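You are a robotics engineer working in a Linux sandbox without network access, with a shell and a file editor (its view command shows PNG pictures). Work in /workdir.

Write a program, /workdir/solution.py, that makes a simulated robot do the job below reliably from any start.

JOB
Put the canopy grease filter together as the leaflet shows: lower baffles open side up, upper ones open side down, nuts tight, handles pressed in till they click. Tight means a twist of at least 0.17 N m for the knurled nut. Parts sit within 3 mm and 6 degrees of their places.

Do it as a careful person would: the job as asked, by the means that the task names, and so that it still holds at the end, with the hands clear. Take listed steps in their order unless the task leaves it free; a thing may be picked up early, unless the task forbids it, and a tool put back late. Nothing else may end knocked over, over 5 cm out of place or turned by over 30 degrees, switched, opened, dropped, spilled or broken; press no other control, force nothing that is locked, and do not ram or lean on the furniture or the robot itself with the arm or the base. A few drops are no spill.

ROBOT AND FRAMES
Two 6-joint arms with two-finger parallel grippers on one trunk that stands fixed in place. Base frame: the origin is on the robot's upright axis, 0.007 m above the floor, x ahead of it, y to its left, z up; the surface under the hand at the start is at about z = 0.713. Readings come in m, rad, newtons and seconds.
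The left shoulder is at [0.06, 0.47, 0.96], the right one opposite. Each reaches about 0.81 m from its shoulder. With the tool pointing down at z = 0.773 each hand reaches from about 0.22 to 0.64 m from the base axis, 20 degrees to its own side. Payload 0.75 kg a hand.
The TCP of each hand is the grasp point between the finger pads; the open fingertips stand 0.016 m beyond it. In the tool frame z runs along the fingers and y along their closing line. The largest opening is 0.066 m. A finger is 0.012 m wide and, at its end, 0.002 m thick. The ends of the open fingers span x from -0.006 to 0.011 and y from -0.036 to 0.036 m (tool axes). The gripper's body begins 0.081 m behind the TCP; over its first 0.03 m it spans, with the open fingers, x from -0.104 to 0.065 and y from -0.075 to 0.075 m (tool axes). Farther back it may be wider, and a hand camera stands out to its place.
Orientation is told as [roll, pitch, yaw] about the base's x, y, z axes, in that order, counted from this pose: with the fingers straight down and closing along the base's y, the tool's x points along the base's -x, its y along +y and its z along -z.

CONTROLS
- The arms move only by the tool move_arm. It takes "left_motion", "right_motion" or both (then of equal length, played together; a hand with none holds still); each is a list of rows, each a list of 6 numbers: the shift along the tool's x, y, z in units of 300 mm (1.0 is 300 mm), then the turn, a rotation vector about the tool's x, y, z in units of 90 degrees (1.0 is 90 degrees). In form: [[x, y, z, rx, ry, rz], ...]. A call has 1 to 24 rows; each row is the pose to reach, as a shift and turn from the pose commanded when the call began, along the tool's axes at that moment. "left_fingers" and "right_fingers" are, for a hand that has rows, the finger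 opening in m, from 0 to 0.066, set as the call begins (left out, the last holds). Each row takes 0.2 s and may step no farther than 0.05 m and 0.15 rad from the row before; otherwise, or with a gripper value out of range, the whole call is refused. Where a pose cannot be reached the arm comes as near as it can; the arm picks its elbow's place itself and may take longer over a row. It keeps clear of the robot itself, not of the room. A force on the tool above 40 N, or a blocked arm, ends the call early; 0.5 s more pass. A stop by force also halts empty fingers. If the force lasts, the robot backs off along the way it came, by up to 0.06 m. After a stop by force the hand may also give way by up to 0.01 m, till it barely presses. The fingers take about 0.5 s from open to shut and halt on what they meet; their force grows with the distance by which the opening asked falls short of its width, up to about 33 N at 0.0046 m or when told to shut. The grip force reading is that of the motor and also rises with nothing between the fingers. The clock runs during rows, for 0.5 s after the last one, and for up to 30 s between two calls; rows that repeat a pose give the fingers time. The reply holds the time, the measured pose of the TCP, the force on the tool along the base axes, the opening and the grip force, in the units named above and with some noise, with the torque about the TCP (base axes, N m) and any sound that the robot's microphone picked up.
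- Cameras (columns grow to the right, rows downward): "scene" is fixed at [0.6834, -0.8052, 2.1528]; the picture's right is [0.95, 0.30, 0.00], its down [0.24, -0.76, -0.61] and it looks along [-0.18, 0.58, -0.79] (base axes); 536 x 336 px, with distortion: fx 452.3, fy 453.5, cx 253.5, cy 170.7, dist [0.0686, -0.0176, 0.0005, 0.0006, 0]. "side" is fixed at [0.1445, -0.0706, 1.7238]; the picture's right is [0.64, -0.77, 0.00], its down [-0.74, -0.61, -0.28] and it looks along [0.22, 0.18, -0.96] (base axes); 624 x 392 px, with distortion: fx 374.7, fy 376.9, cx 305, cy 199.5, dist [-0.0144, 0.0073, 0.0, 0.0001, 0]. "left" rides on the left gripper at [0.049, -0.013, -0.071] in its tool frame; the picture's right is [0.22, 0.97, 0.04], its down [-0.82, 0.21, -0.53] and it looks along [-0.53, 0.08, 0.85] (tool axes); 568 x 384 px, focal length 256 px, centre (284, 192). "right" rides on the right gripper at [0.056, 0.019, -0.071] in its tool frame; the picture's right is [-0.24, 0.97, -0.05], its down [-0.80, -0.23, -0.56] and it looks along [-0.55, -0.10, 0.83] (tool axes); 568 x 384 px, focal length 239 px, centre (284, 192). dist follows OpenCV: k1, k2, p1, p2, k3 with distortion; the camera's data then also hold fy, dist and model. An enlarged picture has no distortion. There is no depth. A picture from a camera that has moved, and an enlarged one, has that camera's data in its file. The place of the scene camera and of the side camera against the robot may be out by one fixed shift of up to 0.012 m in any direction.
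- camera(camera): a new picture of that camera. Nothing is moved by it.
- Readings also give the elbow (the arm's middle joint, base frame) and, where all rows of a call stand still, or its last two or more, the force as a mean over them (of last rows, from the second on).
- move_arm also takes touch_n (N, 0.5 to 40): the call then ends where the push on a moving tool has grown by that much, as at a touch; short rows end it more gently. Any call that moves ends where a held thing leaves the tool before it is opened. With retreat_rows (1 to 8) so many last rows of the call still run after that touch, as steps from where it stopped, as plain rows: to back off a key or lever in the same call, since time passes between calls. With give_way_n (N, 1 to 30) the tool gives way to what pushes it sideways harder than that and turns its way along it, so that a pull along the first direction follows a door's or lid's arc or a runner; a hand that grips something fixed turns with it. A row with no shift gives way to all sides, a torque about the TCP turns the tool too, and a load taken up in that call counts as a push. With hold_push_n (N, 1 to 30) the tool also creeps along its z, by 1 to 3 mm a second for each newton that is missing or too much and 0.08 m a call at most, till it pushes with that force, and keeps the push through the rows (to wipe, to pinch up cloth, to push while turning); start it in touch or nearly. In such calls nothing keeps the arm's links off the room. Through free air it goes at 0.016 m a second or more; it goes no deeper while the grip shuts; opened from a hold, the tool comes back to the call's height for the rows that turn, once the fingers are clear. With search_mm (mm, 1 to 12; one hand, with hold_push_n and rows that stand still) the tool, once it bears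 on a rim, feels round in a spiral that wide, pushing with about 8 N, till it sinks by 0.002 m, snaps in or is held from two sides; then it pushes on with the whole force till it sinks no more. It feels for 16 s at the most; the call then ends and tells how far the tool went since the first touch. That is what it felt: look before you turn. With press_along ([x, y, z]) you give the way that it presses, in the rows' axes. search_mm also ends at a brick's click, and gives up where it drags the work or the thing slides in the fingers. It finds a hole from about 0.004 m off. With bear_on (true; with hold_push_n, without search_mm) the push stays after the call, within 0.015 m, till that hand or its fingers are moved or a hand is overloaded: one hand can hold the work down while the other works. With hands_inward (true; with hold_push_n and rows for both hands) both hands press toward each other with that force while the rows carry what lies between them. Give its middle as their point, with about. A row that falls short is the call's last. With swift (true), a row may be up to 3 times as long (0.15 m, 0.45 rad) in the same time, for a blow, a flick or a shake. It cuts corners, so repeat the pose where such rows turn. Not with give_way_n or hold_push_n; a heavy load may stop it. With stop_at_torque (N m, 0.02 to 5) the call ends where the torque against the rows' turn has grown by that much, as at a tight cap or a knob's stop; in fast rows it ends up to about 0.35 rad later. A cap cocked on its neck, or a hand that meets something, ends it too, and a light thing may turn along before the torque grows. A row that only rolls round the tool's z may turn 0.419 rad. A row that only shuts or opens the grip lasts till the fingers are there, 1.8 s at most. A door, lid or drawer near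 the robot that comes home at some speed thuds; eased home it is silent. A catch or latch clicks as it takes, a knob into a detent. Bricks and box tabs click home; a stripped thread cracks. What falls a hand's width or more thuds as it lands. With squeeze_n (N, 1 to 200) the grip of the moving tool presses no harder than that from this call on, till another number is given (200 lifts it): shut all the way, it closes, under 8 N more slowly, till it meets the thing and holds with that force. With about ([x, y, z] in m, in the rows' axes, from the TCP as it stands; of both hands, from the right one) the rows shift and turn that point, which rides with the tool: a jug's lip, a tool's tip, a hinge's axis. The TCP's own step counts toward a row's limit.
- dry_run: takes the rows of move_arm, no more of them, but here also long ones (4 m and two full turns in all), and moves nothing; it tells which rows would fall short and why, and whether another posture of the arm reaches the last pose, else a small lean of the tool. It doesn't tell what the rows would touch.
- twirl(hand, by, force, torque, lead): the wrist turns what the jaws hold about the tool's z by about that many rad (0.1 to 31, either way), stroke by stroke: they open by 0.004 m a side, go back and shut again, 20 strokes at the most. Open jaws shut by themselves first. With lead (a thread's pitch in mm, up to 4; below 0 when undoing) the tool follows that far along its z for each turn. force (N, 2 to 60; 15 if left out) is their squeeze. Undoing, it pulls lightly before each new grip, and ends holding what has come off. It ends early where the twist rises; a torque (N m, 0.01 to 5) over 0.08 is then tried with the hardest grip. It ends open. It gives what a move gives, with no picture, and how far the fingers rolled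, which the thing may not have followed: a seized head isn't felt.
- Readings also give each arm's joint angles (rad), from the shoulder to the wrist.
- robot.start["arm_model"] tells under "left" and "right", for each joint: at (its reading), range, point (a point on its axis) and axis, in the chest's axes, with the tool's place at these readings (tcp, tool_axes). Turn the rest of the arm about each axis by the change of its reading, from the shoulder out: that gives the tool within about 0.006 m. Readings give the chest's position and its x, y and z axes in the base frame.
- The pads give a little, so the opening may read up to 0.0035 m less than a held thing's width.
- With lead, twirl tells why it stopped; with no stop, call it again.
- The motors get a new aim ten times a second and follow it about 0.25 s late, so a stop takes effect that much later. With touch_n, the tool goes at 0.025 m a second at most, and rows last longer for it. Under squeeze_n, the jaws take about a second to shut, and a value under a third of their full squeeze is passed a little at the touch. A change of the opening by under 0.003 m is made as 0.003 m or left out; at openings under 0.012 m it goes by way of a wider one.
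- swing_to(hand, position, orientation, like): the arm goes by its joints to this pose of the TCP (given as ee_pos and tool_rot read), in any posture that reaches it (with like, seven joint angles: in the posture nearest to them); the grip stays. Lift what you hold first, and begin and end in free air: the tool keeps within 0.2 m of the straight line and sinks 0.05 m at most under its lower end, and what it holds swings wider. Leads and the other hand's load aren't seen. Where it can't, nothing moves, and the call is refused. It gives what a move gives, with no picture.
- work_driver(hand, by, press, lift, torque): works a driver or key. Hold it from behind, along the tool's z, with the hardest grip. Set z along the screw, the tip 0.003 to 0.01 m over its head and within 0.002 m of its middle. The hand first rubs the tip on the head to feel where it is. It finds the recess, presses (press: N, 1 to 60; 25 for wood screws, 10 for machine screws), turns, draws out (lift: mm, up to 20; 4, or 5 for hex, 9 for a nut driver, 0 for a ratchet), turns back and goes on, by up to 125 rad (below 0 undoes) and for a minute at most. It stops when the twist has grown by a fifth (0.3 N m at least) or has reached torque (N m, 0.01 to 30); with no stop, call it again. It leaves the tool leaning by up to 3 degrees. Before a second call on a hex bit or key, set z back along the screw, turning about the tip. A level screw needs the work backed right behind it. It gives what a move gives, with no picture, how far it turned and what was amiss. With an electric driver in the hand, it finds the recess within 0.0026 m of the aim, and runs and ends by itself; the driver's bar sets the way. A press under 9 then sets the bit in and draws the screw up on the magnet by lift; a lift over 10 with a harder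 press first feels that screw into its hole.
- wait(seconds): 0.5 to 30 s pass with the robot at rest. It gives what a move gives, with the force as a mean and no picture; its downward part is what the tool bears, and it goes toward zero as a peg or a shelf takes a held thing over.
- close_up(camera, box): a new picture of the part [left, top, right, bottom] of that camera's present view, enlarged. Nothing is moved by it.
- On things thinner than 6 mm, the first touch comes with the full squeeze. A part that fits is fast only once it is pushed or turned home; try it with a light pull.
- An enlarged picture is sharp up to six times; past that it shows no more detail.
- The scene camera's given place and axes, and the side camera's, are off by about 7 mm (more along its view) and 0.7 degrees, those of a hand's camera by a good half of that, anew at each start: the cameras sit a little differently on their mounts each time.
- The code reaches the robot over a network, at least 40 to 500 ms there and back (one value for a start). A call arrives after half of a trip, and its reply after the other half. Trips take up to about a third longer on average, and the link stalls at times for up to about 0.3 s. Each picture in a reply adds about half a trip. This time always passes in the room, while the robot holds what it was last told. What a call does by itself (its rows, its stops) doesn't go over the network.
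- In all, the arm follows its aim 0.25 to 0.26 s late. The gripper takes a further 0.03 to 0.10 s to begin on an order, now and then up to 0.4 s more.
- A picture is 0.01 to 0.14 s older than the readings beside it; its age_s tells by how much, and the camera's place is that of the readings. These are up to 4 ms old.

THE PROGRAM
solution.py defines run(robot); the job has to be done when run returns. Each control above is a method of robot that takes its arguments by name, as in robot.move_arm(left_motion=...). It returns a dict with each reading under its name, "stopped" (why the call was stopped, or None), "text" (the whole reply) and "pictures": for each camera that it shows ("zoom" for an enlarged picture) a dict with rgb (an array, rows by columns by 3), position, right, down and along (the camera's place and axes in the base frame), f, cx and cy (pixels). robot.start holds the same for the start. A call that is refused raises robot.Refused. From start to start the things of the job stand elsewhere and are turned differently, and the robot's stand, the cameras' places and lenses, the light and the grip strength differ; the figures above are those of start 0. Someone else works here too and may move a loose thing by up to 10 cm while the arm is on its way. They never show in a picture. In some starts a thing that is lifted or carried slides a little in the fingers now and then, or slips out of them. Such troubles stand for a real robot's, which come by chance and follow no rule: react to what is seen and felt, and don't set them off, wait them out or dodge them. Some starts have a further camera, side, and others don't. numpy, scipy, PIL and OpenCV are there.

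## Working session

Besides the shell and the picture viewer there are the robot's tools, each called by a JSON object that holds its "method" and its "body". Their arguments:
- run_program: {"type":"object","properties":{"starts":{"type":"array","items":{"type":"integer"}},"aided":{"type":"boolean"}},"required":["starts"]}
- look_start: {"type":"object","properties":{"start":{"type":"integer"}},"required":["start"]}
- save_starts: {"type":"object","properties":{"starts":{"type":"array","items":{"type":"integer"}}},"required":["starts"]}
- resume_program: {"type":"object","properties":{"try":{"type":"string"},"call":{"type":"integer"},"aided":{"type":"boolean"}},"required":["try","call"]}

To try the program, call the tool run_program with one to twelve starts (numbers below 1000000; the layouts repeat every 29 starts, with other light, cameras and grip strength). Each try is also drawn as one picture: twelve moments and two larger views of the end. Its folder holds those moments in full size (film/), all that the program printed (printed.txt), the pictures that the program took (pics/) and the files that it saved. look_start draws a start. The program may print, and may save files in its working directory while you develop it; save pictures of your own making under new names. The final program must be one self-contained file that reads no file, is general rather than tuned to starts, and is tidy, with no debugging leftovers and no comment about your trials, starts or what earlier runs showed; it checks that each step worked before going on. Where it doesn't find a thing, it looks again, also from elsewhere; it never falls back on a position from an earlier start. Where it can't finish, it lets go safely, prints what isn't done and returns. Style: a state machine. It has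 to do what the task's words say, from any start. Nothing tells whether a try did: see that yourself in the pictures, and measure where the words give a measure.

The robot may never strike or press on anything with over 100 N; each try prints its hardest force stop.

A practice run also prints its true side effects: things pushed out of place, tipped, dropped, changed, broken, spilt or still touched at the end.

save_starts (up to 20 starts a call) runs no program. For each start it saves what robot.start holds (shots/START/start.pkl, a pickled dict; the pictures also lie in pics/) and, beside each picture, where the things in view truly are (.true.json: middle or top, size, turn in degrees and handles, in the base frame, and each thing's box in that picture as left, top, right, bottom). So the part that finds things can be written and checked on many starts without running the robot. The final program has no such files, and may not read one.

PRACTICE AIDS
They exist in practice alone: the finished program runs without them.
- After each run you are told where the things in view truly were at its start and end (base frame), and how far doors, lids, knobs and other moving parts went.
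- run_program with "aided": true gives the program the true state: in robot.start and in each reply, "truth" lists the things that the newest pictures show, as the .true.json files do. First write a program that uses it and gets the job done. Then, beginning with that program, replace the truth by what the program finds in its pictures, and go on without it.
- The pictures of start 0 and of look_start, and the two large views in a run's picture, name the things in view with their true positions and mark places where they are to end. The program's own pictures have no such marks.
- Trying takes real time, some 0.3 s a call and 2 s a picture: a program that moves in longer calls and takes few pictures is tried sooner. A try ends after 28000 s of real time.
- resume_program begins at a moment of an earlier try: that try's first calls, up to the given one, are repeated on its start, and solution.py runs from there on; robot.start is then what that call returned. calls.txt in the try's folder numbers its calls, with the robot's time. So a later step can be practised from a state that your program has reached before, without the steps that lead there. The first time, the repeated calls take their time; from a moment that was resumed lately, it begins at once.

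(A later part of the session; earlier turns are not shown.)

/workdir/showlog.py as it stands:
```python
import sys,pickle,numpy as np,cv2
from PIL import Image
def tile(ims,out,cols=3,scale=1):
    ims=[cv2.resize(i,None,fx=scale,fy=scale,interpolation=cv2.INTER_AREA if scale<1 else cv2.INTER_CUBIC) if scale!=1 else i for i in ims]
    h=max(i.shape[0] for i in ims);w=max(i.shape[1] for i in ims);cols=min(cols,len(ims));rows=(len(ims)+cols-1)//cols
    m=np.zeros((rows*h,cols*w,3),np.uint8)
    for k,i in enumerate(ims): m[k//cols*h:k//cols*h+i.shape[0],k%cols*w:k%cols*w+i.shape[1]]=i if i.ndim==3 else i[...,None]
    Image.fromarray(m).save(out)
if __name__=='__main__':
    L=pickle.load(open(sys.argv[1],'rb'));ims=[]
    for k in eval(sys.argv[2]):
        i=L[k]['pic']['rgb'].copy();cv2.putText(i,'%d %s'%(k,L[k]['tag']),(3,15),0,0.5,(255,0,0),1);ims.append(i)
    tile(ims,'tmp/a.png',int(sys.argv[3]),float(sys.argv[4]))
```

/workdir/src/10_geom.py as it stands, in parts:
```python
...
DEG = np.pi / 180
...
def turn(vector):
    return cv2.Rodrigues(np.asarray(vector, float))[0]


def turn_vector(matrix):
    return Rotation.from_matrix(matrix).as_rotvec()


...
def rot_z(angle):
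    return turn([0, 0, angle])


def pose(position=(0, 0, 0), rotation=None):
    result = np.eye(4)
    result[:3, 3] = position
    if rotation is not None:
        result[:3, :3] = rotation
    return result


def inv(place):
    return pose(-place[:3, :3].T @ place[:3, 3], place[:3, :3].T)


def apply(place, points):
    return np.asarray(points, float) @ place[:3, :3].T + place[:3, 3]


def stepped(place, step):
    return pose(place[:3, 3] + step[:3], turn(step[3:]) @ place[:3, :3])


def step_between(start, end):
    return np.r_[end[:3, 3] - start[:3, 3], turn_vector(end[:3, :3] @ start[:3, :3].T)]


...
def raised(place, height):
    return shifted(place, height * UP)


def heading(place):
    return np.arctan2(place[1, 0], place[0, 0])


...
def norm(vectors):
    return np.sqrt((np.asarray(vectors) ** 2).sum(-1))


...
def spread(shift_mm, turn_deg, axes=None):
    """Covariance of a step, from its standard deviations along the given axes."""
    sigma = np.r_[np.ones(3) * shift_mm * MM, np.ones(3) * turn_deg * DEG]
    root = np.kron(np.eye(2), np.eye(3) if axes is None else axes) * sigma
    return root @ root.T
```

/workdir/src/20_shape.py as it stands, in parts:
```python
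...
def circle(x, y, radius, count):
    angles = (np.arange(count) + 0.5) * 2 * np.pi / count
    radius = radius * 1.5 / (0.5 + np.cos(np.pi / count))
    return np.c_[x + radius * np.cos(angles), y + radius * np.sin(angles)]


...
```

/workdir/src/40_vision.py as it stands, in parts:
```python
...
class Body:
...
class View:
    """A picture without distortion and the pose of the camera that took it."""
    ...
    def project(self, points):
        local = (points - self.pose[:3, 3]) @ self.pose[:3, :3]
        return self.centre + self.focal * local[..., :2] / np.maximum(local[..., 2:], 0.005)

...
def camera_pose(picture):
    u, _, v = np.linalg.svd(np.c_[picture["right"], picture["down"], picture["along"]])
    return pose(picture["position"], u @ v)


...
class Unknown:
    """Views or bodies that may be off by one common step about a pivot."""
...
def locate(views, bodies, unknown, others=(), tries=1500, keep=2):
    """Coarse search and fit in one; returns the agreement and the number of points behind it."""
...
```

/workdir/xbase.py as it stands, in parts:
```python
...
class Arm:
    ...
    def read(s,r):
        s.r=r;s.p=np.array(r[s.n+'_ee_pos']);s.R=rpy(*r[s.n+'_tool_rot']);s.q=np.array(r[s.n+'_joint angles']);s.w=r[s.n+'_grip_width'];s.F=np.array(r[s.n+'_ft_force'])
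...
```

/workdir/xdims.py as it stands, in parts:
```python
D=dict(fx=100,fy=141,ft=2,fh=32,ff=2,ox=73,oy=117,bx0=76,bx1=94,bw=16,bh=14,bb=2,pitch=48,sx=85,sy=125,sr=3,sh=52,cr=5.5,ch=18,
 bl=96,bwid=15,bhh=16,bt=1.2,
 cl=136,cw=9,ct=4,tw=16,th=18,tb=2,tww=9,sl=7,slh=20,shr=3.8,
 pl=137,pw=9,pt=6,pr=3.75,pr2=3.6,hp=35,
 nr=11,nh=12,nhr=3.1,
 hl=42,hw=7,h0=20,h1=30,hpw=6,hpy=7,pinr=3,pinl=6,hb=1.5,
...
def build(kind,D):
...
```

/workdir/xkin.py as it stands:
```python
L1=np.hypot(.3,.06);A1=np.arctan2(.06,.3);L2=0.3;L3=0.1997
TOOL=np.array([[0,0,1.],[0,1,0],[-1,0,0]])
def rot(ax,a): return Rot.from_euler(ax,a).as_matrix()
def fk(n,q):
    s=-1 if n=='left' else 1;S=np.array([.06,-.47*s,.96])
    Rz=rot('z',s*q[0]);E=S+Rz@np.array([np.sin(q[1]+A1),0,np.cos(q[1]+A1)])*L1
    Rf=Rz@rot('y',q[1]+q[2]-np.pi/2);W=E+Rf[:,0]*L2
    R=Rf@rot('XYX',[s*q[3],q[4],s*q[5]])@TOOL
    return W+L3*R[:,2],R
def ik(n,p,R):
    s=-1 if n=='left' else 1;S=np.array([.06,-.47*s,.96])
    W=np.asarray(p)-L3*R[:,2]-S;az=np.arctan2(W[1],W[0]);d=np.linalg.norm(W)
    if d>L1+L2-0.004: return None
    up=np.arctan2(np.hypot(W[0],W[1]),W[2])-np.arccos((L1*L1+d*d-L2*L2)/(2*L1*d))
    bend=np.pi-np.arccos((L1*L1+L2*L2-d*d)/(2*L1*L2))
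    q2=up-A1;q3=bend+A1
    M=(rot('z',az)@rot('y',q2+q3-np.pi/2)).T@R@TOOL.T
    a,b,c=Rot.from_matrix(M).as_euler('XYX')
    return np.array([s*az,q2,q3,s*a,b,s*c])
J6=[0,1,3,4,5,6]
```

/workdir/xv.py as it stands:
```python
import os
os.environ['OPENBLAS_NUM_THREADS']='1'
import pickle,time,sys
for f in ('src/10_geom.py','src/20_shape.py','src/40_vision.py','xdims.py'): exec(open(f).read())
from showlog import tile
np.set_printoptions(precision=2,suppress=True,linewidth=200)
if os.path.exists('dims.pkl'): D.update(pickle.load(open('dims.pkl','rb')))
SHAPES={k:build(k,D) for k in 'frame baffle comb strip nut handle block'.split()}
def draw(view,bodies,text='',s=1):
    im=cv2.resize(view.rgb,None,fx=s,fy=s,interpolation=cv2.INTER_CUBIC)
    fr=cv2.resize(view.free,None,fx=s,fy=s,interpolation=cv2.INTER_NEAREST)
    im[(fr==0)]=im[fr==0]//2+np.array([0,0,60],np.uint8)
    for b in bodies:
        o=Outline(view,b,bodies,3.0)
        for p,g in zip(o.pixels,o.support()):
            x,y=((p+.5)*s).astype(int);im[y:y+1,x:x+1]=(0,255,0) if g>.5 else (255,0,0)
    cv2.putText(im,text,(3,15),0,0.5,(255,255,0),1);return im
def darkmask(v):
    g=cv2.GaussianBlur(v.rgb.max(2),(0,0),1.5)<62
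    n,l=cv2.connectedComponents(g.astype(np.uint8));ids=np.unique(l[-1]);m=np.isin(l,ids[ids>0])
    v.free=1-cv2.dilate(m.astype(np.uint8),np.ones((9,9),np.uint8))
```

View /workdir/tmp/a.png

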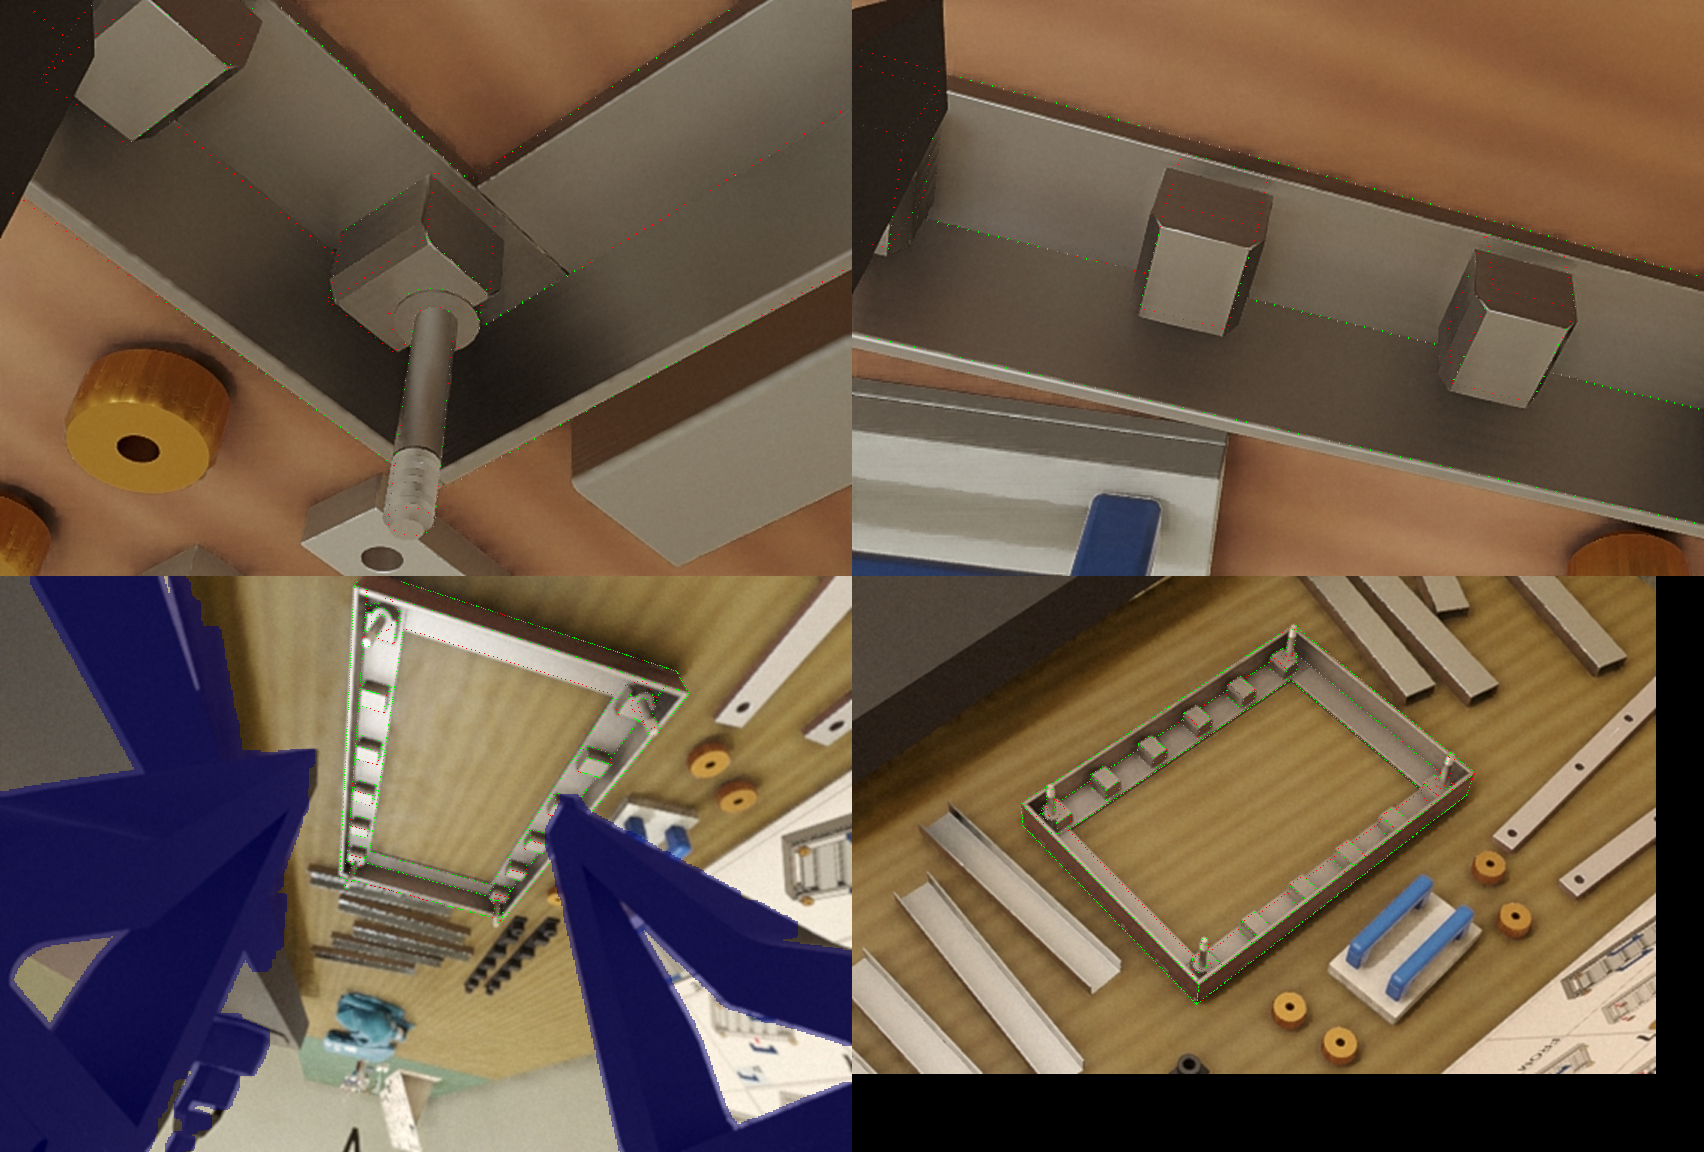

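```bash
cd /workdir; cat > t3.py <<'EOF'
from xv import *
D.update(fx=99.5,fy=142.5,ft=2,fh=30,ff=2,ox=73,oy=118,bx0=76,bx1=94,bw=16,bh=16,bb=2,sx=85,sy=125,sr=2.8,sh=51,cr=6,ch=17)
pickle.dump(D,open('dims.pkl','wb'));SHAPES['frame']=build('frame',D)
out={}
for s in (3,32,61,90,119,148,177,206):
    L=pickle.load(open(f'runs/007_start{s}/log.pkl','rb'));res=[];ps=[]
    for k in (0,4):
        fr=Body('frame',pose([.368,.195,.713]));v=View(L[k]['pic']);r=locate([v],[fr],Unknown(fr,spread(15,[.7,.7,2])));ps.append(step_between(pose(),fr.pose)*[1e3,1e3,1e3,57.3,57.3,57.3])
    print(s,*ps)
    fr=Body('frame',pose([.368,.195,.713]))
    for k,l in enumerate(L):
        if l['tag']!='rand': continue
        v=View(l['pic']);darkmask(v);c0=v.pose
        r=locate([v],[fr],Unknown(v,spread(10,3),l['p']))
        if r[0]>.55 and r[1]>250: res.append(dict(arm=l['cam'],q=l['q'][[0,1,3,4,5,6]],T=pose(l['p'],l['R']),C0=c0,C=v.pose,sc=r,F=l['F'],k=k,cmd=pose(l['cp'],l['cR']),qprev=L[k-1]['q'][[0,1,3,4,5,6]]))
    out[s]=res;print(len(res),np.mean([r['sc'][0] for r in res]))
pickle.dump(out,open('tmp/cal.pkl','wb'))
EOF
time python3 t3.py
cat > t4.py <<'EOF'
from xv import *
Rot=Rotation
exec(open('xkin.py').read())
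from scipy.optimize import least_squares
out=pickle.load(open('tmp/cal.pkl','rb'))
SC=np.array([1e3,1e3,1e3,57.3,57.3,57.3])
def grav(n,q):
    # gravity torque shape per joint
    def U(q):
        p,R=fk(n,q);W=p-L3*R[:,2];Ez=L1*np.cos(q[1]+A1)
        return 9.81*(0.8*.7*Ez+0.75*(Ez+W[2])/2+1.0*(W[2]+0.09*R[2,2]-0.012*R[2,0]))
    return np.array([(U(q+1e-5*e)-U(q-1e-5*e))/2e-5 for e in np.eye(6)])
for mode in ('off','off+sag','off+sag+base','off+sag+gain','off+sag+lash'):
  print(mode)
  for s,res in list(out.items())[:5]:
    for n in ('left',):
        rs=[r for r in res if r['arm']==n];G=[grav(n,r['q']) for r in rs]
        def f(x):
            e=[]
            for r,g in zip(rs,G):
                q=r['q']+x[12:18]
                if 'sag' in mode: q=q-x[18:24]*g
                if 'gain' in mode: q=q+x[24:30]*(r['q']-rs[0]['q'])
                if 'lash' in mode: q=q-x[24:30]*np.sign(r['q']-r['qprev'])
                T=pose(*fk(n,q));M=stepped(inv(r['T'])@r['C0'],x[6:12])
                W=stepped(pose([.368,.195,.713]),x[:6])@pose([-.368,-.195,-.713])
                e.append(step_between(T,W@r['C']@inv(M))*SC*[1,1,1,3,3,3])
            return np.r_[np.ravel(e),x[:6]/([.02,.02,.02,1e-5,1e-5,.1] if 'base' not in mode else .05),x[6:9]/.004,x[9:12]/.007,x[12:]/.05]
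        o=least_squares(f,np.zeros(30),loss='soft_l1');e=f(o.x)[:6*len(rs)].reshape(-1,6)/[1,1,1,3,3,3]
        print(s,n,len(rs),'res',np.median(np.abs(e),0)*1.5,'off',o.x[12:18]*57.3,'sag',o.x[19:24]*57.3,*(('x',o.x[24:]*57.3) if 'gain' in mode or 'lash' in mode else ('W',o.x[:6]*SC)))
EOF
time python3 t4.py
```

```text
3 [372.29 192.59 724.21  -0.39  -0.92  -2.74] [365.36 191.03 726.67  -0.19   0.96  -2.47]
74 0.7417325247937021
32 [346.15 199.15 725.77  -0.1    0.    -2.8 ] [350.78 194.55 729.19   0.25  -0.08  -2.5 ]
72 0.7311943388047382
61 [362.02 193.57 720.67  -0.32  -0.43  -2.73] [360.49 203.46 698.57  -0.03   0.02  -2.57]
68 0.7426456940452245
90 [367.77 186.08 720.37  -0.47  -0.64  -2.56] [364.58 199.22 719.54   0.4   -0.23  -2.8 ]
78 0.7494147712064722
119 [363.29 201.16 717.79   0.18  -0.63  -2.84] [349.05 203.12 719.34   0.36   0.93  -2.38]
72 0.7145517461327331
148 [366.13 190.73 722.56   0.01  -1.27  -2.84] [356.46 206.24 719.01   0.33   0.61  -2.  ]
77 0.7227322828498759
177 [368.16 190.72 713.96  -0.4   -0.92  -2.3 ] [354.59 203.53 717.41   0.55   0.78  -2.25]
71 0.7499961799889217
206 [369.88 185.59 724.16  -0.34  -1.24  -2.63] [350.55 192.49 725.    -0.33   0.89  -2.25]
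67 0.7175402323228132
off
3 left 44 res [1.91 3.18 0.85 0.44 0.62 0.37] off [ 3.3  -0.12 -0.18  2.14  0.19 -1.74] sag [0. 0. 0. 0. 0.] W [-24.43 -23.81  -5.62  -0.    -0.    -6.46]
32 left 42 res [1.89 1.22 1.05 0.31 0.37 0.34] off [ 0.82  0.13 -0.04  1.95 -0.3  -1.93] sag [0. 0. 0. 0. 0.] W [-10.48 -10.5   -3.65   0.    -0.    -4.08]
61 left 38 res [1.43 0.69 1.06 0.23 0.37 0.17] off [ 4.92  0.02 -0.07  2.2  -0.09 -1.57] sag [0. 0. 0. 0. 0.] W [-32.71 -31.63  -1.57  -0.     0.    -8.26]
90 left 48 res [2.16 1.55 1.09 0.4  0.54 0.31] off [-4.49  0.22 -0.06  2.18 -0.15 -1.8 ] sag [0. 0. 0. 0. 0.] W [14.2  17.68 -3.52 -0.    0.    0.87]
119 left 42 res [1.18 1.97 1.07 0.47 0.39 0.24] off [-0.31 -0.02 -0.2   2.13  0.19 -1.94] sag [0. 0. 0. 0. 0.] W [-6.03 -4.73 -1.92 -0.    0.   -2.99]
off+sag
3 left 44 res [1.86 3.77 0.91 0.31 0.37 0.33] off [-0.31 -0.02 -0.52  2.05  0.07 -1.29] sag [-0.02  0.17  1.71  1.19  9.16] W [ -5.98  -4.62 -10.96   0.    -0.    -2.65]
32 left 42 res [1.93 1.22 1.08 0.3  0.39 0.28] off [ 0.58  0.34  0.03  2.09 -0.18 -1.98] sag [-0.03 -0.06  0.85  0.28  3.04] W [-9.49 -9.85 -4.69  0.   -0.   -3.89]
61 left 38 res [1.31 0.67 0.99 0.22 0.41 0.12] off [ 1.53  0.36 -0.4   2.25 -0.21 -1.56] sag [-0.03  0.11  0.93  0.25  0.96] W [-14.94 -14.97  -4.02  -0.     0.    -4.86]
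90 left 48 res [2.14 1.79 1.02 0.41 0.51 0.3 ] off [-4.65  0.47 -0.27  2.23 -0.41 -1.92] sag [-0.02  0.09  0.37 -0.44  3.05] W [14.99 18.52 -4.24 -0.    0.    0.92]
119 left 42 res [1.01 2.   0.94 0.52 0.33 0.22] off [-2.18  0.08 -0.38  2.06  0.04 -1.92] sag [-0.01  0.11  0.68  0.44  2.02] W [ 2.85  5.84 -4.16  0.    0.   -1.17]
off+sag+base
3 left 44 res [1.5  3.25 0.94 0.33 0.53 0.51] off [ 0.35  0.97 -1.    1.61 -0.13 -1.27] sag [-0.02  0.35  2.44  2.1  11.08] W [-11.26  -3.17 -20.8    1.03   0.45  -3.5 ]
32 left 42 res [2.15 1.23 1.05 0.26 0.44 0.35] off [ 1.79  2.12 -0.38  1.99 -0.52 -1.88] sag [-0.06  0.04  1.5   0.77  2.75] W [-18.57 -12.8  -16.65   0.87   0.92  -5.02]
61 left 38 res [1.34 0.71 0.82 0.2  0.41 0.09] off [ 1.79  0.8  -0.4   2.35 -0.22 -1.58] sag [-0.04  0.09  1.2   0.32  1.24] W [-17.61 -15.92  -6.9    0.12   0.37  -5.08]
90 left 48 res [2.24 1.94 1.05 0.37 0.5  0.28] off [-5.56  0.07 -0.08  2.39 -0.26 -2.  ] sag [-0.    0.03  0.3  -0.59  3.75] W [19.14 22.6  -1.4  -0.28 -0.08  1.83]
119 left 42 res [1.06 2.11 1.06 0.49 0.39 0.22] off [-2.29  1.12 -0.59  2.01 -0.15 -1.88] sag [-0.03  0.17  1.23  0.8   1.47] W [  1.05   8.47 -11.49   0.52   0.61  -1.04]
off+sag+gain
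3 left 44 res [1.78 4.61 0.84 0.32 0.33 0.25] off [-0.85  1.01 -1.73  2.55 -0.14 -1.8 ] sag [-0.15  0.51  1.14  0.94  5.71] x [ 0.13  1.25  0.64 -0.79 -0.05 -0.  ]
32 left 42 res [1.94 1.18 0.89 0.29 0.38 0.2 ] off [-1.34  0.72 -0.9   2.56 -0.2  -1.96] sag [-0.03  0.12 -1.48 -0.09  0.39] x [-0.26 -0.    0.24 -1.52 -0.01 -0.03]
61 left 38 res [1.43 0.62 0.9  0.2  0.36 0.1 ] off [ 1.68 -0.34 -0.74  2.3   0.02 -1.49] sag [ 0.1   0.1   0.83  0.56 -0.48] x [ 0.08 -0.45  0.47 -0.13  0.43 -0.04]
90 left 48 res [2.17 1.79 1.   0.46 0.43 0.39] off [-5.19 -0.34 -0.03  2.12 -0.19 -1.7 ] sag [ 0.12 -0.04  0.77  0.09  0.33] x [ 0.07 -0.74  0.14  0.31  0.51 -0.22]
119 left 42 res [1.07 2.07 1.11 0.52 0.34 0.3 ] off [-2.19  0.78 -0.88  2.04 -0.23 -1.95] sag [-0.08  0.24  0.95  0.09  0.05] x [-0.15  0.53  0.26  0.17  0.11 -0.17]
off+sag+lash
3 left 44 res [1.58 3.79 0.93 0.32 0.37 0.37] off [-0.09 -0.   -0.55  2.04  0.07 -1.25] sag [-0.02  0.16  1.63  1.2   9.21] x [-0.04  0.02 -0.01  0.03  0.12  0.02]
32 left 42 res [1.93 1.17 0.93 0.27 0.4  0.28] off [ 0.68  0.43 -0.    2.09 -0.2  -2.  ] sag [-0.03 -0.06  0.82  0.23  2.95] x [0.03 0.03 0.03 0.04 0.05 0.04]
61 left 38 res [1.33 0.72 0.94 0.21 0.38 0.13] off [ 1.67  0.41 -0.46  2.25 -0.23 -1.53] sag [-0.03  0.11  0.85  0.23  1.04] x [-0.   -0.   -0.01  0.05  0.01 -0.04]
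90 left 48 res [2.15 1.64 1.07 0.37 0.47 0.36] off [-4.88  0.72 -0.41  2.23 -0.5  -2.03] sag [-0.04  0.13  0.36 -0.59  2.93] x [ 0.11  0.06  0.05  0.01  0.13 -0.03]
119 left 42 res [0.84 2.1  0.97 0.56 0.39 0.2 ] off [-2.05  0.19 -0.52  2.05 -0.01 -1.9 ] sag [-0.01  0.12  0.66  0.36  1.79] x [ 0.05 -0.01 -0.04  0.03  0.07  0.04]
real	0m34.827s
user	0m34.030s
sys	0m0.266s

real	1m7.917s
user	1m6.879s
sys	0m0.055s
```

```bash
cd /workdir; python3 -c "import matplotlib; print(matplotlib.__version__)"; cat > xplot.py <<'EOF'
import numpy as np,cv2
def plot(series,title='',w=300,h=200,line=False,yl=None):
    im=np.full((h,w,3),255,np.uint8);X=np.concatenate([s[0] for s in series]);Y=np.concatenate([s[1] for s in series])
    x0,x1,y0,y1=X.min(),X.max()+1e-9,Y.min(),Y.max()+1e-9
    if yl: y0,y1=yl
    f=lambda x,y:(int(8+(x-x0)/(x1-x0)*(w-16)),int(h-16-(y-y0)/(y1-y0)*(h-32)))
    cv2.line(im,f(x0,0),f(x1,0),(200,200,200));cv2.line(im,f(0,y0),f(0,y1),(200,200,200))
    for (x,y),c in zip(series,[(255,0,0),(0,150,0),(0,0,255),(0,0,0),(255,0,255),(0,180,180),(200,150,0),(120,120,120)]*3):
        P=[f(a,b) for a,b in zip(x,y)]
        for p in P: cv2.circle(im,p,2,c,-1)
        if line: cv2.polylines(im,[np.array(P)],False,c)
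    cv2.putText(im,'%s y %.3g..%.3g'%(title,y0,y1),(2,11),0,.38,(0,0,0));cv2.putText(im,'x %.3g..%.3g'%(x0,x1),(2,h-3),0,.38,(0,0,0));cv2.rectangle(im,(0,0),(w-1,h-1),(0,0,0));return im
EOF
sed -i 's/^def rot(ax,a): .*/def rot(ax,a):\n    import cv2\n    r=lambda i,t:cv2.Rodrigues(np.eye(3)[i]*t)[0]\n    return r("xyz".index(ax),a) if len(ax)==1 else r(0,a[0])@r(1,a[1])@r(0,a[2])/' xkin.py
cat > t5.py <<'EOF'
src=open('t4.py').read();exec(src[:src.index('for mode')])
from xplot import plot
ims=[]
for s,n in ((3,'left'),(32,'left'),(90,'left'),(119,'left'),(3,'right'),(32,'right')):
        rs=[r for r in out[s] if r['arm']==n];G=np.array([grav(n,r['q']) for r in rs])
        def true(x,r):
            M=stepped(inv(r['T'])@r['C0'],x[6:12]);W=stepped(pose([.368,.195,.713]),x[:6])@pose([-.368,-.195,-.713]);return W@r['C']@inv(M)
        def f(x):
            e=[step_between(pose(*fk(n,r['q']+x[12:18]-x[18:24]*np.sign(g)*[0,0,0,1,1,1])),true(x,r))*SC*[1,1,1,3,3,3] for r,g in zip(rs,G)]
            return np.r_[np.ravel(e),x[:6]/[.02,.02,.02,1e-5,1e-5,.1],x[6:9]/.004,x[9:12]/.007,x[12:]/.05,x[12]*1e3]
        o=least_squares(f,np.zeros(24),loss='soft_l1');print(s,n,'W',o.x[:6]*SC,'M',o.x[6:12]*SC,'off',o.x[12:18]*57.3,o.x[21:]*57.3)
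        dq=np.array([ik(n,T[:3,3],T[:3,:3])-r['q'] for r in rs for T in [true(o.x,r)]])*57.3;Q=np.array([r['q'] for r in rs])
        for j in range(6): ims.append(plot([(G[:,j] if j else Q[:,0],dq[:,j])],f'{s} {n} q{j+1}'))
tile(ims,'tmp/a.png',6)
EOF
python3 t5.py
```

```text
3 left W [-7.92 -6.99 -7.4  -0.   -0.   -3.15] M [-0.51  0.42  9.12  0.14 -0.28  0.02] off [ 0.   -0.15 -0.17  2.22  0.31 -1.65] [0.22 0.31 0.2 ]
32 left W [-6.54 -6.42 -4.52  0.   -0.   -3.26] M [ 2.01  5.77  3.11  0.09  0.25 -0.01] off [ 0.    0.14 -0.07  2.01 -0.28 -1.87] [0.2  0.05 0.11]
90 left W [-6.56 -6.98 -4.32 -0.    0.   -3.66] M [-1.08  2.35  4.    0.43  0.19  0.01] off [-0.01  0.29 -0.09  2.16 -0.2  -1.82] [ 0.02 -0.02  0.08]
119 left W [-7.49 -6.34 -2.46 -0.    0.   -3.32] M [-0.48 -1.6  -2.71  0.05 -0.21  0.04] off [-0.   -0.02 -0.23  2.15  0.31 -1.91] [0.1  0.16 0.07]
3 right W [-5.51  0.21  1.27 -0.   -0.   -2.45] M [ 0.9  -3.33 -6.3  -0.02  0.49  0.04] off [-0.   -0.51  0.62  0.51 -0.35  0.71] [ 0.05 -0.35  0.01]
32 right W [-5.99  1.8  -2.62 -0.   -0.   -2.49] M [ 0.35  3.97  1.51  0.16  0.02 -0.01] off [-0.   -0.42  0.87  0.55 -0.58  0.59] [ 0.04 -0.58 -0.02]Traceback (most recent call last):
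  File "<string>", line 1, in <module>
    import matplotlib; print(matplotlib.__version__)
    ^^^^^^^^^^^^^^^^^
ModuleNotFoundError: No module named 'matplotlib'
```

View /workdir/tmp/a.png

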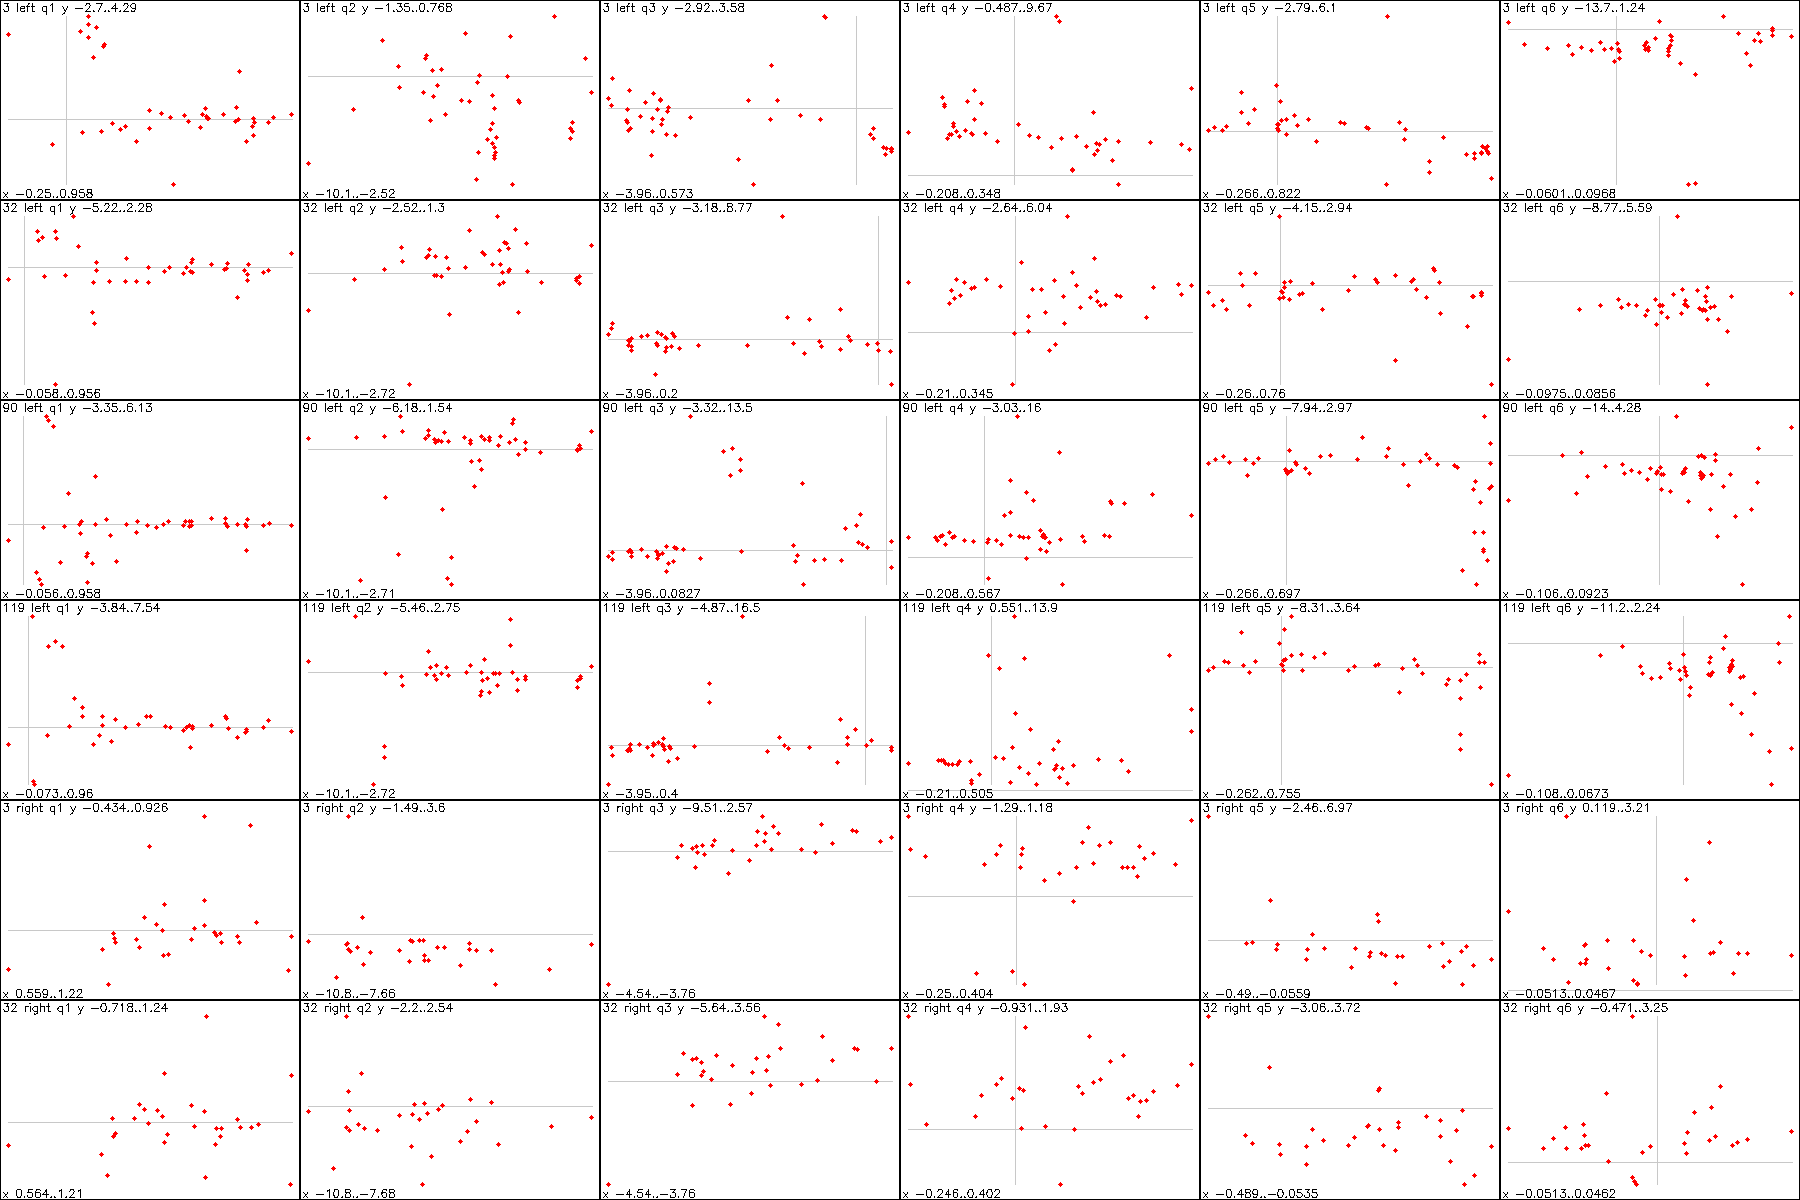

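```bash
cd /workdir; cat > xarm.py <<'EOF'
import pickle,time
Rot=Rotation
R0=np.diag([-1.,1,-1])
def rpy(r,p,y): return Rot.from_euler('xyz',[r,p,y]).as_matrix()@R0
LOG=[];MOVES=[]
class XArm:
    def __init__(s,robot,name):
        s.robot=robot;s.n=name;s.read(robot.start);s.aim=s.T.copy();s.mount=inv(s.T)@camera_pose(robot.start['pictures'][name]);s.tag=''
    def read(s,r):
        s.r=r;s.T=pose(r[s.n+'_ee_pos'],rpy(*r[s.n+'_tool_rot']));s.q=np.array(r[s.n+'_joint angles'])[J6];s.w=r[s.n+'_grip_width'];s.F=np.array(r[s.n+'_ft_force']);s.M=np.array(r[s.n+'_wrist_torque'])
    def ik(s,T): return ik(s.n,T[:3,3],T[:3,:3])
    def fk(s,q): return pose(*fk(s.n,q))
    def send(s,poses,fingers=None,**kw):
        for i in range(0,len(poses),24):
            rows=[[float(x) for x in np.r_[d[:3,3]/.3,turn_vector(d[:3,:3])/(np.pi/2)]] for T in poses[i:i+24] for d in [inv(s.aim)@T]]
            a={s.n+'_motion':rows}
            if fingers is not None:a[s.n+'_fingers']=fingers
            q0=s.q;r=s.robot.move_arm(**a,**kw);s.read(r);s.aim=poses[i:i+24][-1]
            MOVES.append(dict(arm=s.n,tag=s.tag,q0=q0,q=s.q,qc=s.ik(s.aim),T=s.T,aim=s.aim,F=s.F,M=s.M,text=r['text'],stopped=r['stopped']))
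            if r['stopped']: print('STOP',r['stopped'])
        return r
    def go(s,T=None,hold=1,step=.04,**kw):
        T=s.aim if T is None else T
        a,b=s.ik(s.aim),s.ik(T);n=int(max(1,np.ceil(norm(T[:3,3]-s.aim[:3,3])/step)))
        while True:
            P=[s.aim]+[pose(s.aim[:3,3]+(T[:3,3]-s.aim[:3,3])*k/n,s.fk(a+(b-a)*k/n)[:3,:3]) for k in range(1,n+1)]
            P=[p if s.ik(p) is not None else s.fk(a+(b-a)*k/n) for k,p in enumerate(P)]
            if max(norm(step_between(u,v)[3:]) for u,v in zip(P,P[1:]))<.145 and max(norm(u[:3,3]-v[:3,3]) for u,v in zip(P,P[1:]))<.049: break
            n+=1
        return s.send(P[1:]+[T]*hold,**kw)
    def lean(s,p,yaw,tilt):
        az=np.arctan2(p[1]-(0.47 if s.n=='left' else -0.47),p[0]-0.06)
        return pose(p,turn(-tilt*np.array([-np.sin(az),np.cos(az),0]))@rpy(0,0,yaw))
    def ok(s,T):
        q=s.ik(T);return not(q is None or q[2]<0.6 or abs(q[5])>2.9 or abs(q[3])>1.2 or q[4]>2.0 or q[4]<.3 or q[1]>1.2)
    def reach(s,p,yaw):
        for t in np.arange(0,.9,.03):
            if s.ok(s.lean(p,yaw,t)): return s.lean(p,yaw,t)
    def shot(s,tag,box=(0,0,568,384),cam=None):
        c=s.robot.close_up(camera=cam or s.n,box=[int(b) for b in box])['pictures']['zoom']
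        LOG.append(dict(tag=tag,cam=cam or s.n,pic=c,q=s.q,T=s.T,p=s.T[:3,3],w=s.w,aim=s.aim,F=s.F,mount=s.mount));return c
    def zoom(s,tag,P,k,cam=None):
        v=View(s.robot.start['pictures'][cam or s.n],None if cam else s.T@s.mount)
        u=np.clip(v.project(np.array(P)),v.size/k/2,v.size-v.size/k/2)
        return s.shot(tag,[*(u-v.size/k/2),*(u+v.size/k/2)],cam)
def findframe(robot,L):
    c=L.zoom('scene',[.42,.18,.72],2,'scene');best=None
    for x in (.39,.43,.47):
      for a in (-12,-4,4):
        fr=Body('frame',pose([x,.18,.713],rot_z(a*DEG)));r=locate([View(c)],[fr],Unknown(fr,spread([20,30,8],[.5,.5,4])))
        if best is None or r[0]>best[0]: best=r[0],fr
    print('frame',best[0],best[1].pose[:3,3],heading(best[1].pose));return best[1]
EOF
cat > mkx.sh <<'EOF'
(echo "import os; os.environ['OPENBLAS_NUM_THREADS']='1'"; cat src/10_geom.py src/20_shape.py src/40_vision.py xdims.py; python3 -c "
import pickle;print('D.update(',{k:round(float(v),2) for k,v in pickle.load(open('dims.pkl','rb')).items()},')')"; echo "SHAPES={k:build(k,D) for k in 'frame baffle comb strip nut handle block'.split()}"; cat xkin.py xarm.py $1) > solution.py
EOF
cat > e1.py <<'EOF'
def run(robot):
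  try:
    L=XArm(robot,'left');R=XArm(robot,'right');rng=np.random.default_rng(0)
    R.go(pose([0.3,-0.5,0.98],rpy(0,0,0)));L.go(pose([0.33,0.47,1.05],rpy(0,0,0)))
    fr=findframe(robot,L);c=fr.pose[:3,3].copy();c[2]=.713;LOG[0]['frame']=fr.pose
    L.go(pose(c+[-.03,0,.13],rpy(0,0.1,0)))
    for w in (0.066,0.045,0.025,0.01,0.0):
        L.go(fingers=w,hold=3);L.shot('fing');L.shot('fing',[170,90,398,244])
    L.go(fingers=0.066);k=0;L.tag='rand'
    while k<30:
        p=c+[rng.uniform(-.12,.12),rng.uniform(-.15,.2),rng.uniform(.09,.2)];T=pose(p,rpy(rng.normal()*.15,rng.normal()*.25,rng.uniform(-2.2,1.8)))
        if not L.ok(T) or T[2,2]>-.85 or p[0]<.3: continue
        o=apply(T,[.05,0,-.07]);d=T[:3,:3]@[-.35,0,.94];hit=o+d*(0.72-o[2])/d[2]
        if norm(hit[:2]-c[:2])>.12: continue
        L.go(T,hold=2);L.shot('rand');k+=1
    T0=pose(c+[-.06,0.05,.12],rpy(0,0,-1.57));L.go(T0,hold=2);q0=L.ik(T0)
    for j in range(6):
        L.tag='j%d'%j
        for d in (0.04,0.03,.02,.01,0.0,-0.04,-0.03,-0.02,-.01,0.0):
            q=q0.copy();q[j]+=d;L.go(L.fk(q),hold=1)
            if d in (0,.04,-.04): L.shot('j%d'%j)
    for mode in range(4):
        for rep in range(6):
            L.tag='x';L.go(L.fk(q0+rng.choice([-1,1],6)*.04));L.tag='d%d'%mode
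            amp=np.array([.02,.02,-.02,.02,.02,.02])
            seq=[[1,-.85,.7,-.55,.4,-.3,.2,0],[1,1,-.8,-.8,.6,.6,-.45,-.45,.3,.3,0],[1.5,-1.2,.9,-.6,.3,0],[0]*10][mode]
            L.send([L.fk(q0+amp*s) for s in seq])
    L.tag='touch';T0=pose(c+[0,0.08,.06],rpy(0,0,0));L.go(T0,fingers=0.02)
    for tn in (3,6):
        r=L.go(raised(T0,-.07),step=.005,hold=0,touch_n=tn);print([l for l in r['text'].split('\n') if not l.startswith(('right','chest'))]);L.shot('touch')
        L.aim=L.T;L.go(hold=2);print(L.T[:3,3],L.F);L.go(raised(L.aim,.03));print(step_between(L.aim,L.T).round(4),L.F);L.go(T0)
  finally:
    pickle.dump(LOG,open('log.pkl','wb'));pickle.dump(MOVES,open('moves.pkl','wb'))
EOF
sh mkx.sh e1.py; rm -rf runs/007*/pics
```

```text
(no output)
```

{"method": "run_program", "body": {"starts": [1,3,7,9,10,13]}}

```text
start 1: the program crashed; ended at 256 s after 184 calls; force stops 0; side effects: none; picture: runs/008_start1/film.png
truly, at the start (base frame, m): 
truly, at the end (base frame, m): 
frame 0.7210620536374059 [0.40500173 0.16525067 0.71639344] -0.11934123029264873
Traceback (most recent call last):
  File "solution.py", line 619, in run
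    L.send([L.fk(q0+amp*s) for s in seq])
    ~~~~~~^^^^^^^^^^^^^^^^^^^^^^^^^^^^^^^
  File "solution.py", line 558, in send
    q0=s.q;r=s.robot.move_arm(**a,**kw);s.read(r);s.aim=poses[i:i+24][-1]
             ~~~~~~~~~~~~~~~~^^^^^^^^^^
Refused: row 1 steps farther than a row can; nothing moved

start 3: the program crashed; ended at 215 s after 182 calls; force stops 0; side effects: none; picture: runs/008_start3/film.png
truly, at the start (base frame, m): 
truly, at the end (base frame, m): 
frame 0.7908323339138043 [0.36579517 0.19057562 0.72756495] -0.04234162927983702
Traceback (most recent call last):
  File "solution.py", line 619, in run
    L.send([L.fk(q0+amp*s) for s in seq])
    ~~~~~~^^^^^^^^^^^^^^^^^^^^^^^^^^^^^^^
  File "solution.py", line 558, in send
    q0=s.q;r=s.robot.move_arm(**a,**kw);s.read(r);s.aim=poses[i:i+24][-1]
             ~~~~~~~~~~~~~~~~^^^^^^^^^^
Refused: row 1 steps farther than a row can; nothing moved

start 7: the program crashed; ended at 216 s after 184 calls; force stops 0; side effects: none; picture: runs/008_start7/film.png
truly, at the start (base frame, m): 
truly, at the end (base frame, m): 
frame 0.7791907966806116 [0.40396705 0.1621455  0.73903595] -0.05165094672162349
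Traceback (most recent call last):
  File "solution.py", line 619, in run
    L.send([L.fk(q0+amp*s) for s in seq])
    ~~~~~~^^^^^^^^^^^^^^^^^^^^^^^^^^^^^^^
  File "solution.py", line 558, in send
    q0=s.q;r=s.robot.move_arm(**a,**kw);s.read(r);s.aim=poses[i:i+24][-1]
             ~~~~~~~~~~~~~~~~^^^^^^^^^^
Refused: row 1 steps farther than a row can; nothing moved

start 9: the program crashed; ended at 0 s after 0 calls; force stops 0; side effects: none; picture: runs/008_start9/film.png
truly, at the start (base frame, m): 
truly, at the end (base frame, m): 
Traceback (most recent call last):
  File "solution.py", line 596, in run
    R.go(pose([0.3,-0.5,0.98],rpy(0,0,0)));L.go(pose([0.33,0.47,1.05],rpy(0,0,0)))
    ~~~~^^^^^^^^^^^^^^^^^^^^^^^^^^^^^^^^^^
  File "solution.py", line 566, in go
    P=[s.aim]+[pose(s.aim[:3,3]+(T[:3,3]-s.aim[:3,3])*k/n,s.fk(a+(b-a)*k/n)[:3,:3]) for k in range(1,n+1)]
                                                                  ~^~
TypeError: unsupported operand type(s) for -: 'float' and 'NoneType'

start 10: the program crashed; ended at 203 s after 168 calls; force stops 0; side effects: none; picture: runs/008_start10/film.png
truly, at the start (base frame, m): 
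truly, at the end (base frame, m): 
frame 0.7788242178749556 [0.43125688 0.20242189 0.72554793] -0.1330635222349897
Traceback (most recent call last):
  File "solution.py", line 619, in run
    L.send([L.fk(q0+amp*s) for s in seq])
    ~~~~~~^^^^^^^^^^^^^^^^^^^^^^^^^^^^^^^
  File "solution.py", line 558, in send
    q0=s.q;r=s.robot.move_arm(**a,**kw);s.read(r);s.aim=poses[i:i+24][-1]
             ~~~~~~~~~~~~~~~~^^^^^^^^^^
Refused: row 1 steps farther than a row can; nothing moved

start 13: the program crashed; ended at 206 s after 180 calls; force stops 0; side effects: none; picture: runs/008_start13/film.png
truly, at the start (base frame, m): 
truly, at the end (base frame, m): 
frame 0.7829752165149086 [0.368836   0.21955269 0.73466334] -0.048221171540290375
Traceback (most recent call last):
  File "solution.py", line 619, in run
    L.send([L.fk(q0+amp*s) for s in seq])
    ~~~~~~^^^^^^^^^^^^^^^^^^^^^^^^^^^^^^^
  File "solution.py", line 558, in send
    q0=s.q;r=s.robot.move_arm(**a,**kw);s.read(r);s.aim=poses[i:i+24][-1]
             ~~~~~~~~~~~~~~~~^^^^^^^^^^
Refused: row 1 steps farther than a row can; nothing moved
```

```bash
cd /workdir; cat > t6.py <<'EOF'
src=open('t4.py').read();exec(src[:src.index('for mode')])
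from xplot import plot
ims=[];n='left';ALL={}
for s in (1,3,7,10,13):
    L=pickle.load(open(f'runs/008_start{s}/log.pkl','rb'));F=L[0]['frame'];F=pose([*F[:2,3],.713],rot_z(heading(F)));fr=Body('frame',F);rs=[]
    for k,l in enumerate(L):
        if l['tag'][0] not in 'rj': continue
        v=View(l['pic']);darkmask(v);c0=v.pose;u=Unknown(v,spread(10,3),l['p']);r=locate([v],[fr],u)
        if r[0]>.55 and r[1]>400: rs.append(dict(q=ik(n,l['T'][:3,3],l['T'][:3,:3]),T=l['T'],C0=c0,C=v.pose,sc=r,tag=l['tag'],mount=l['mount'],cov=u.covariance,piv=u.pivot))
    for r in rs:
        r['T']=r['C0']@inv(r['mount']);r['q']=ik(n,r['T'][:3,3],r['T'][:3,:3])
    G=np.array([grav(n,r['q']) for r in rs]);ALL[s]=(F,rs)
    def true(x,r):
        M=stepped(r['mount'],x[6:12]);W=stepped(F,x[:6])@inv(F);return W@r['C']@inv(M)
    def f(x):
        e=[step_between(pose(*fk(n,r['q']+x[12:18]-x[18:24]*g)),true(x,r))*SC*[1,1,1,3,3,3] for r,g in zip(rs,G)]
        return np.r_[np.ravel(e),x[:6]/[.02,.02,.02,1e-5,1e-5,.1],x[6:9]/.004,x[9:12]/.007,x[12:18]/.05,x[18:]/.01,x[12]*1e3]
    o=least_squares(f,np.zeros(24),loss='soft_l1');e=f(o.x)[:6*len(rs)].reshape(-1,6)/[1,1,1,3,3,3]
    print(s,len(rs),'res',np.median(np.abs(e),0)*1.5,'W',(o.x[:6]*SC)[[0,1,2,5]],'M',o.x[6:12]*SC,'off',o.x[13:18]*57.3,o.x[19:]*57.3)
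    dq=np.array([ik(n,T[:3,3],T[:3,:3])-r['q'] for r in rs for T in [true(o.x,r)]])*57.3;Q=np.array([r['q'] for r in rs]);m=np.array([r['tag']=='rand' for r in rs])
    for j in range(6): X=G[:,j] if j else Q[:,0];ims.append(plot([(X[m],dq[m,j]),(X[~m],dq[~m,j])],f'{s} q{j+1}'))
Ms=[pickle.load(open(f'runs/008_start{s}/moves.pkl','rb')) for s in (1,3,7,10,13)]
for j in range(6): ims.append(plot([(np.array([m['qc'][j] for m in M if m['tag']=='j%d'%j])-[m['qc'][j] for m in M if m['tag']=='j%d'%j][-1],np.array([m['q'][j]-m['qc'][j] for m in M if m['tag']=='j%d'%j])) for M in Ms],'err q%d'%(j+1),line=True))
for j in range(6): ims.append(plot([(np.array([np.clip(m['qc'][j]-m['q0'][j],-.3,.3) for m in M if m['tag']=='rand']),np.array([m['q'][j]-m['qc'][j] for m in M if m['tag']=='rand'])) for M in Ms],'err vs move q%d'%(j+1)))
def jac(n,q): T=pose(*fk(n,q));return np.array([step_between(T,pose(*fk(n,q+1e-5*e)))*1e5 for e in np.eye(6)]).T
for j in range(6): ims.append(plot([(np.array([(jac(n,m['q']).T@np.r_[m['F'],m['M']])[j] for m in M if m['arm']==n]),np.array([m['q'][j]-m['qc'][j] for m in M if m['arm']==n])) for M in Ms],'err vs tau q%d'%(j+1)))
pickle.dump(ALL,open('tmp/cal2.pkl','wb'))
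tile(ims,'tmp/a.png',6)
EOF
python3 t6.py
```

```text
1 54 res [0.4  0.32 0.43 0.19 0.14 0.06] W [19.55  1.27  4.23  0.4 ] M [ 4.55  0.89  2.03  0.05 -0.42  0.  ] off [ 0.41 -0.69  0.07 -1.06 -0.83] [-0.02 -0.07 -0.01 -0.27  0.02]
3 53 res [0.27 0.27 0.3  0.11 0.14 0.05] W [-5.8  -2.32  0.03 -0.92] M [ 0.44  0.89  0.09  0.09 -0.19  0.02] off [ 0.26 -0.43  2.36  0.16 -1.88] [-0.02  0.07  0.29  0.02  0.02]
7 54 res [0.23 0.27 0.41 0.16 0.16 0.04] W [-17.26  -4.86  18.38  -0.75] M [-1.9  -1.45  4.13 -0.23 -0.26  0.01] off [-0.52  0.49  3.56  0.22  0.32] [ 0.01 -0.11 -0.42 -0.2   0.03]
10 54 res [0.22 0.3  0.36 0.11 0.1  0.03] W [10.89 -9.85  7.96 -0.03] M [ 7.39 -3.15 -4.4   0.03  0.52 -0.01] off [ 0.33 -0.25 -0.01 -0.57  1.9 ] [-0.03  0.03  0.17  0.02  0.02]
13 54 res [0.25 0.21 0.35 0.1  0.09 0.04] W [ 0.72 -3.48 14.6  -0.05] M [-4.71 -0.08  9.04 -0.22  0.36  0.05] off [-0.41 -0.15  0.88 -0.62 -4.38] [ 0.03 -0.02 -0.18 -0.04  0.03]
```

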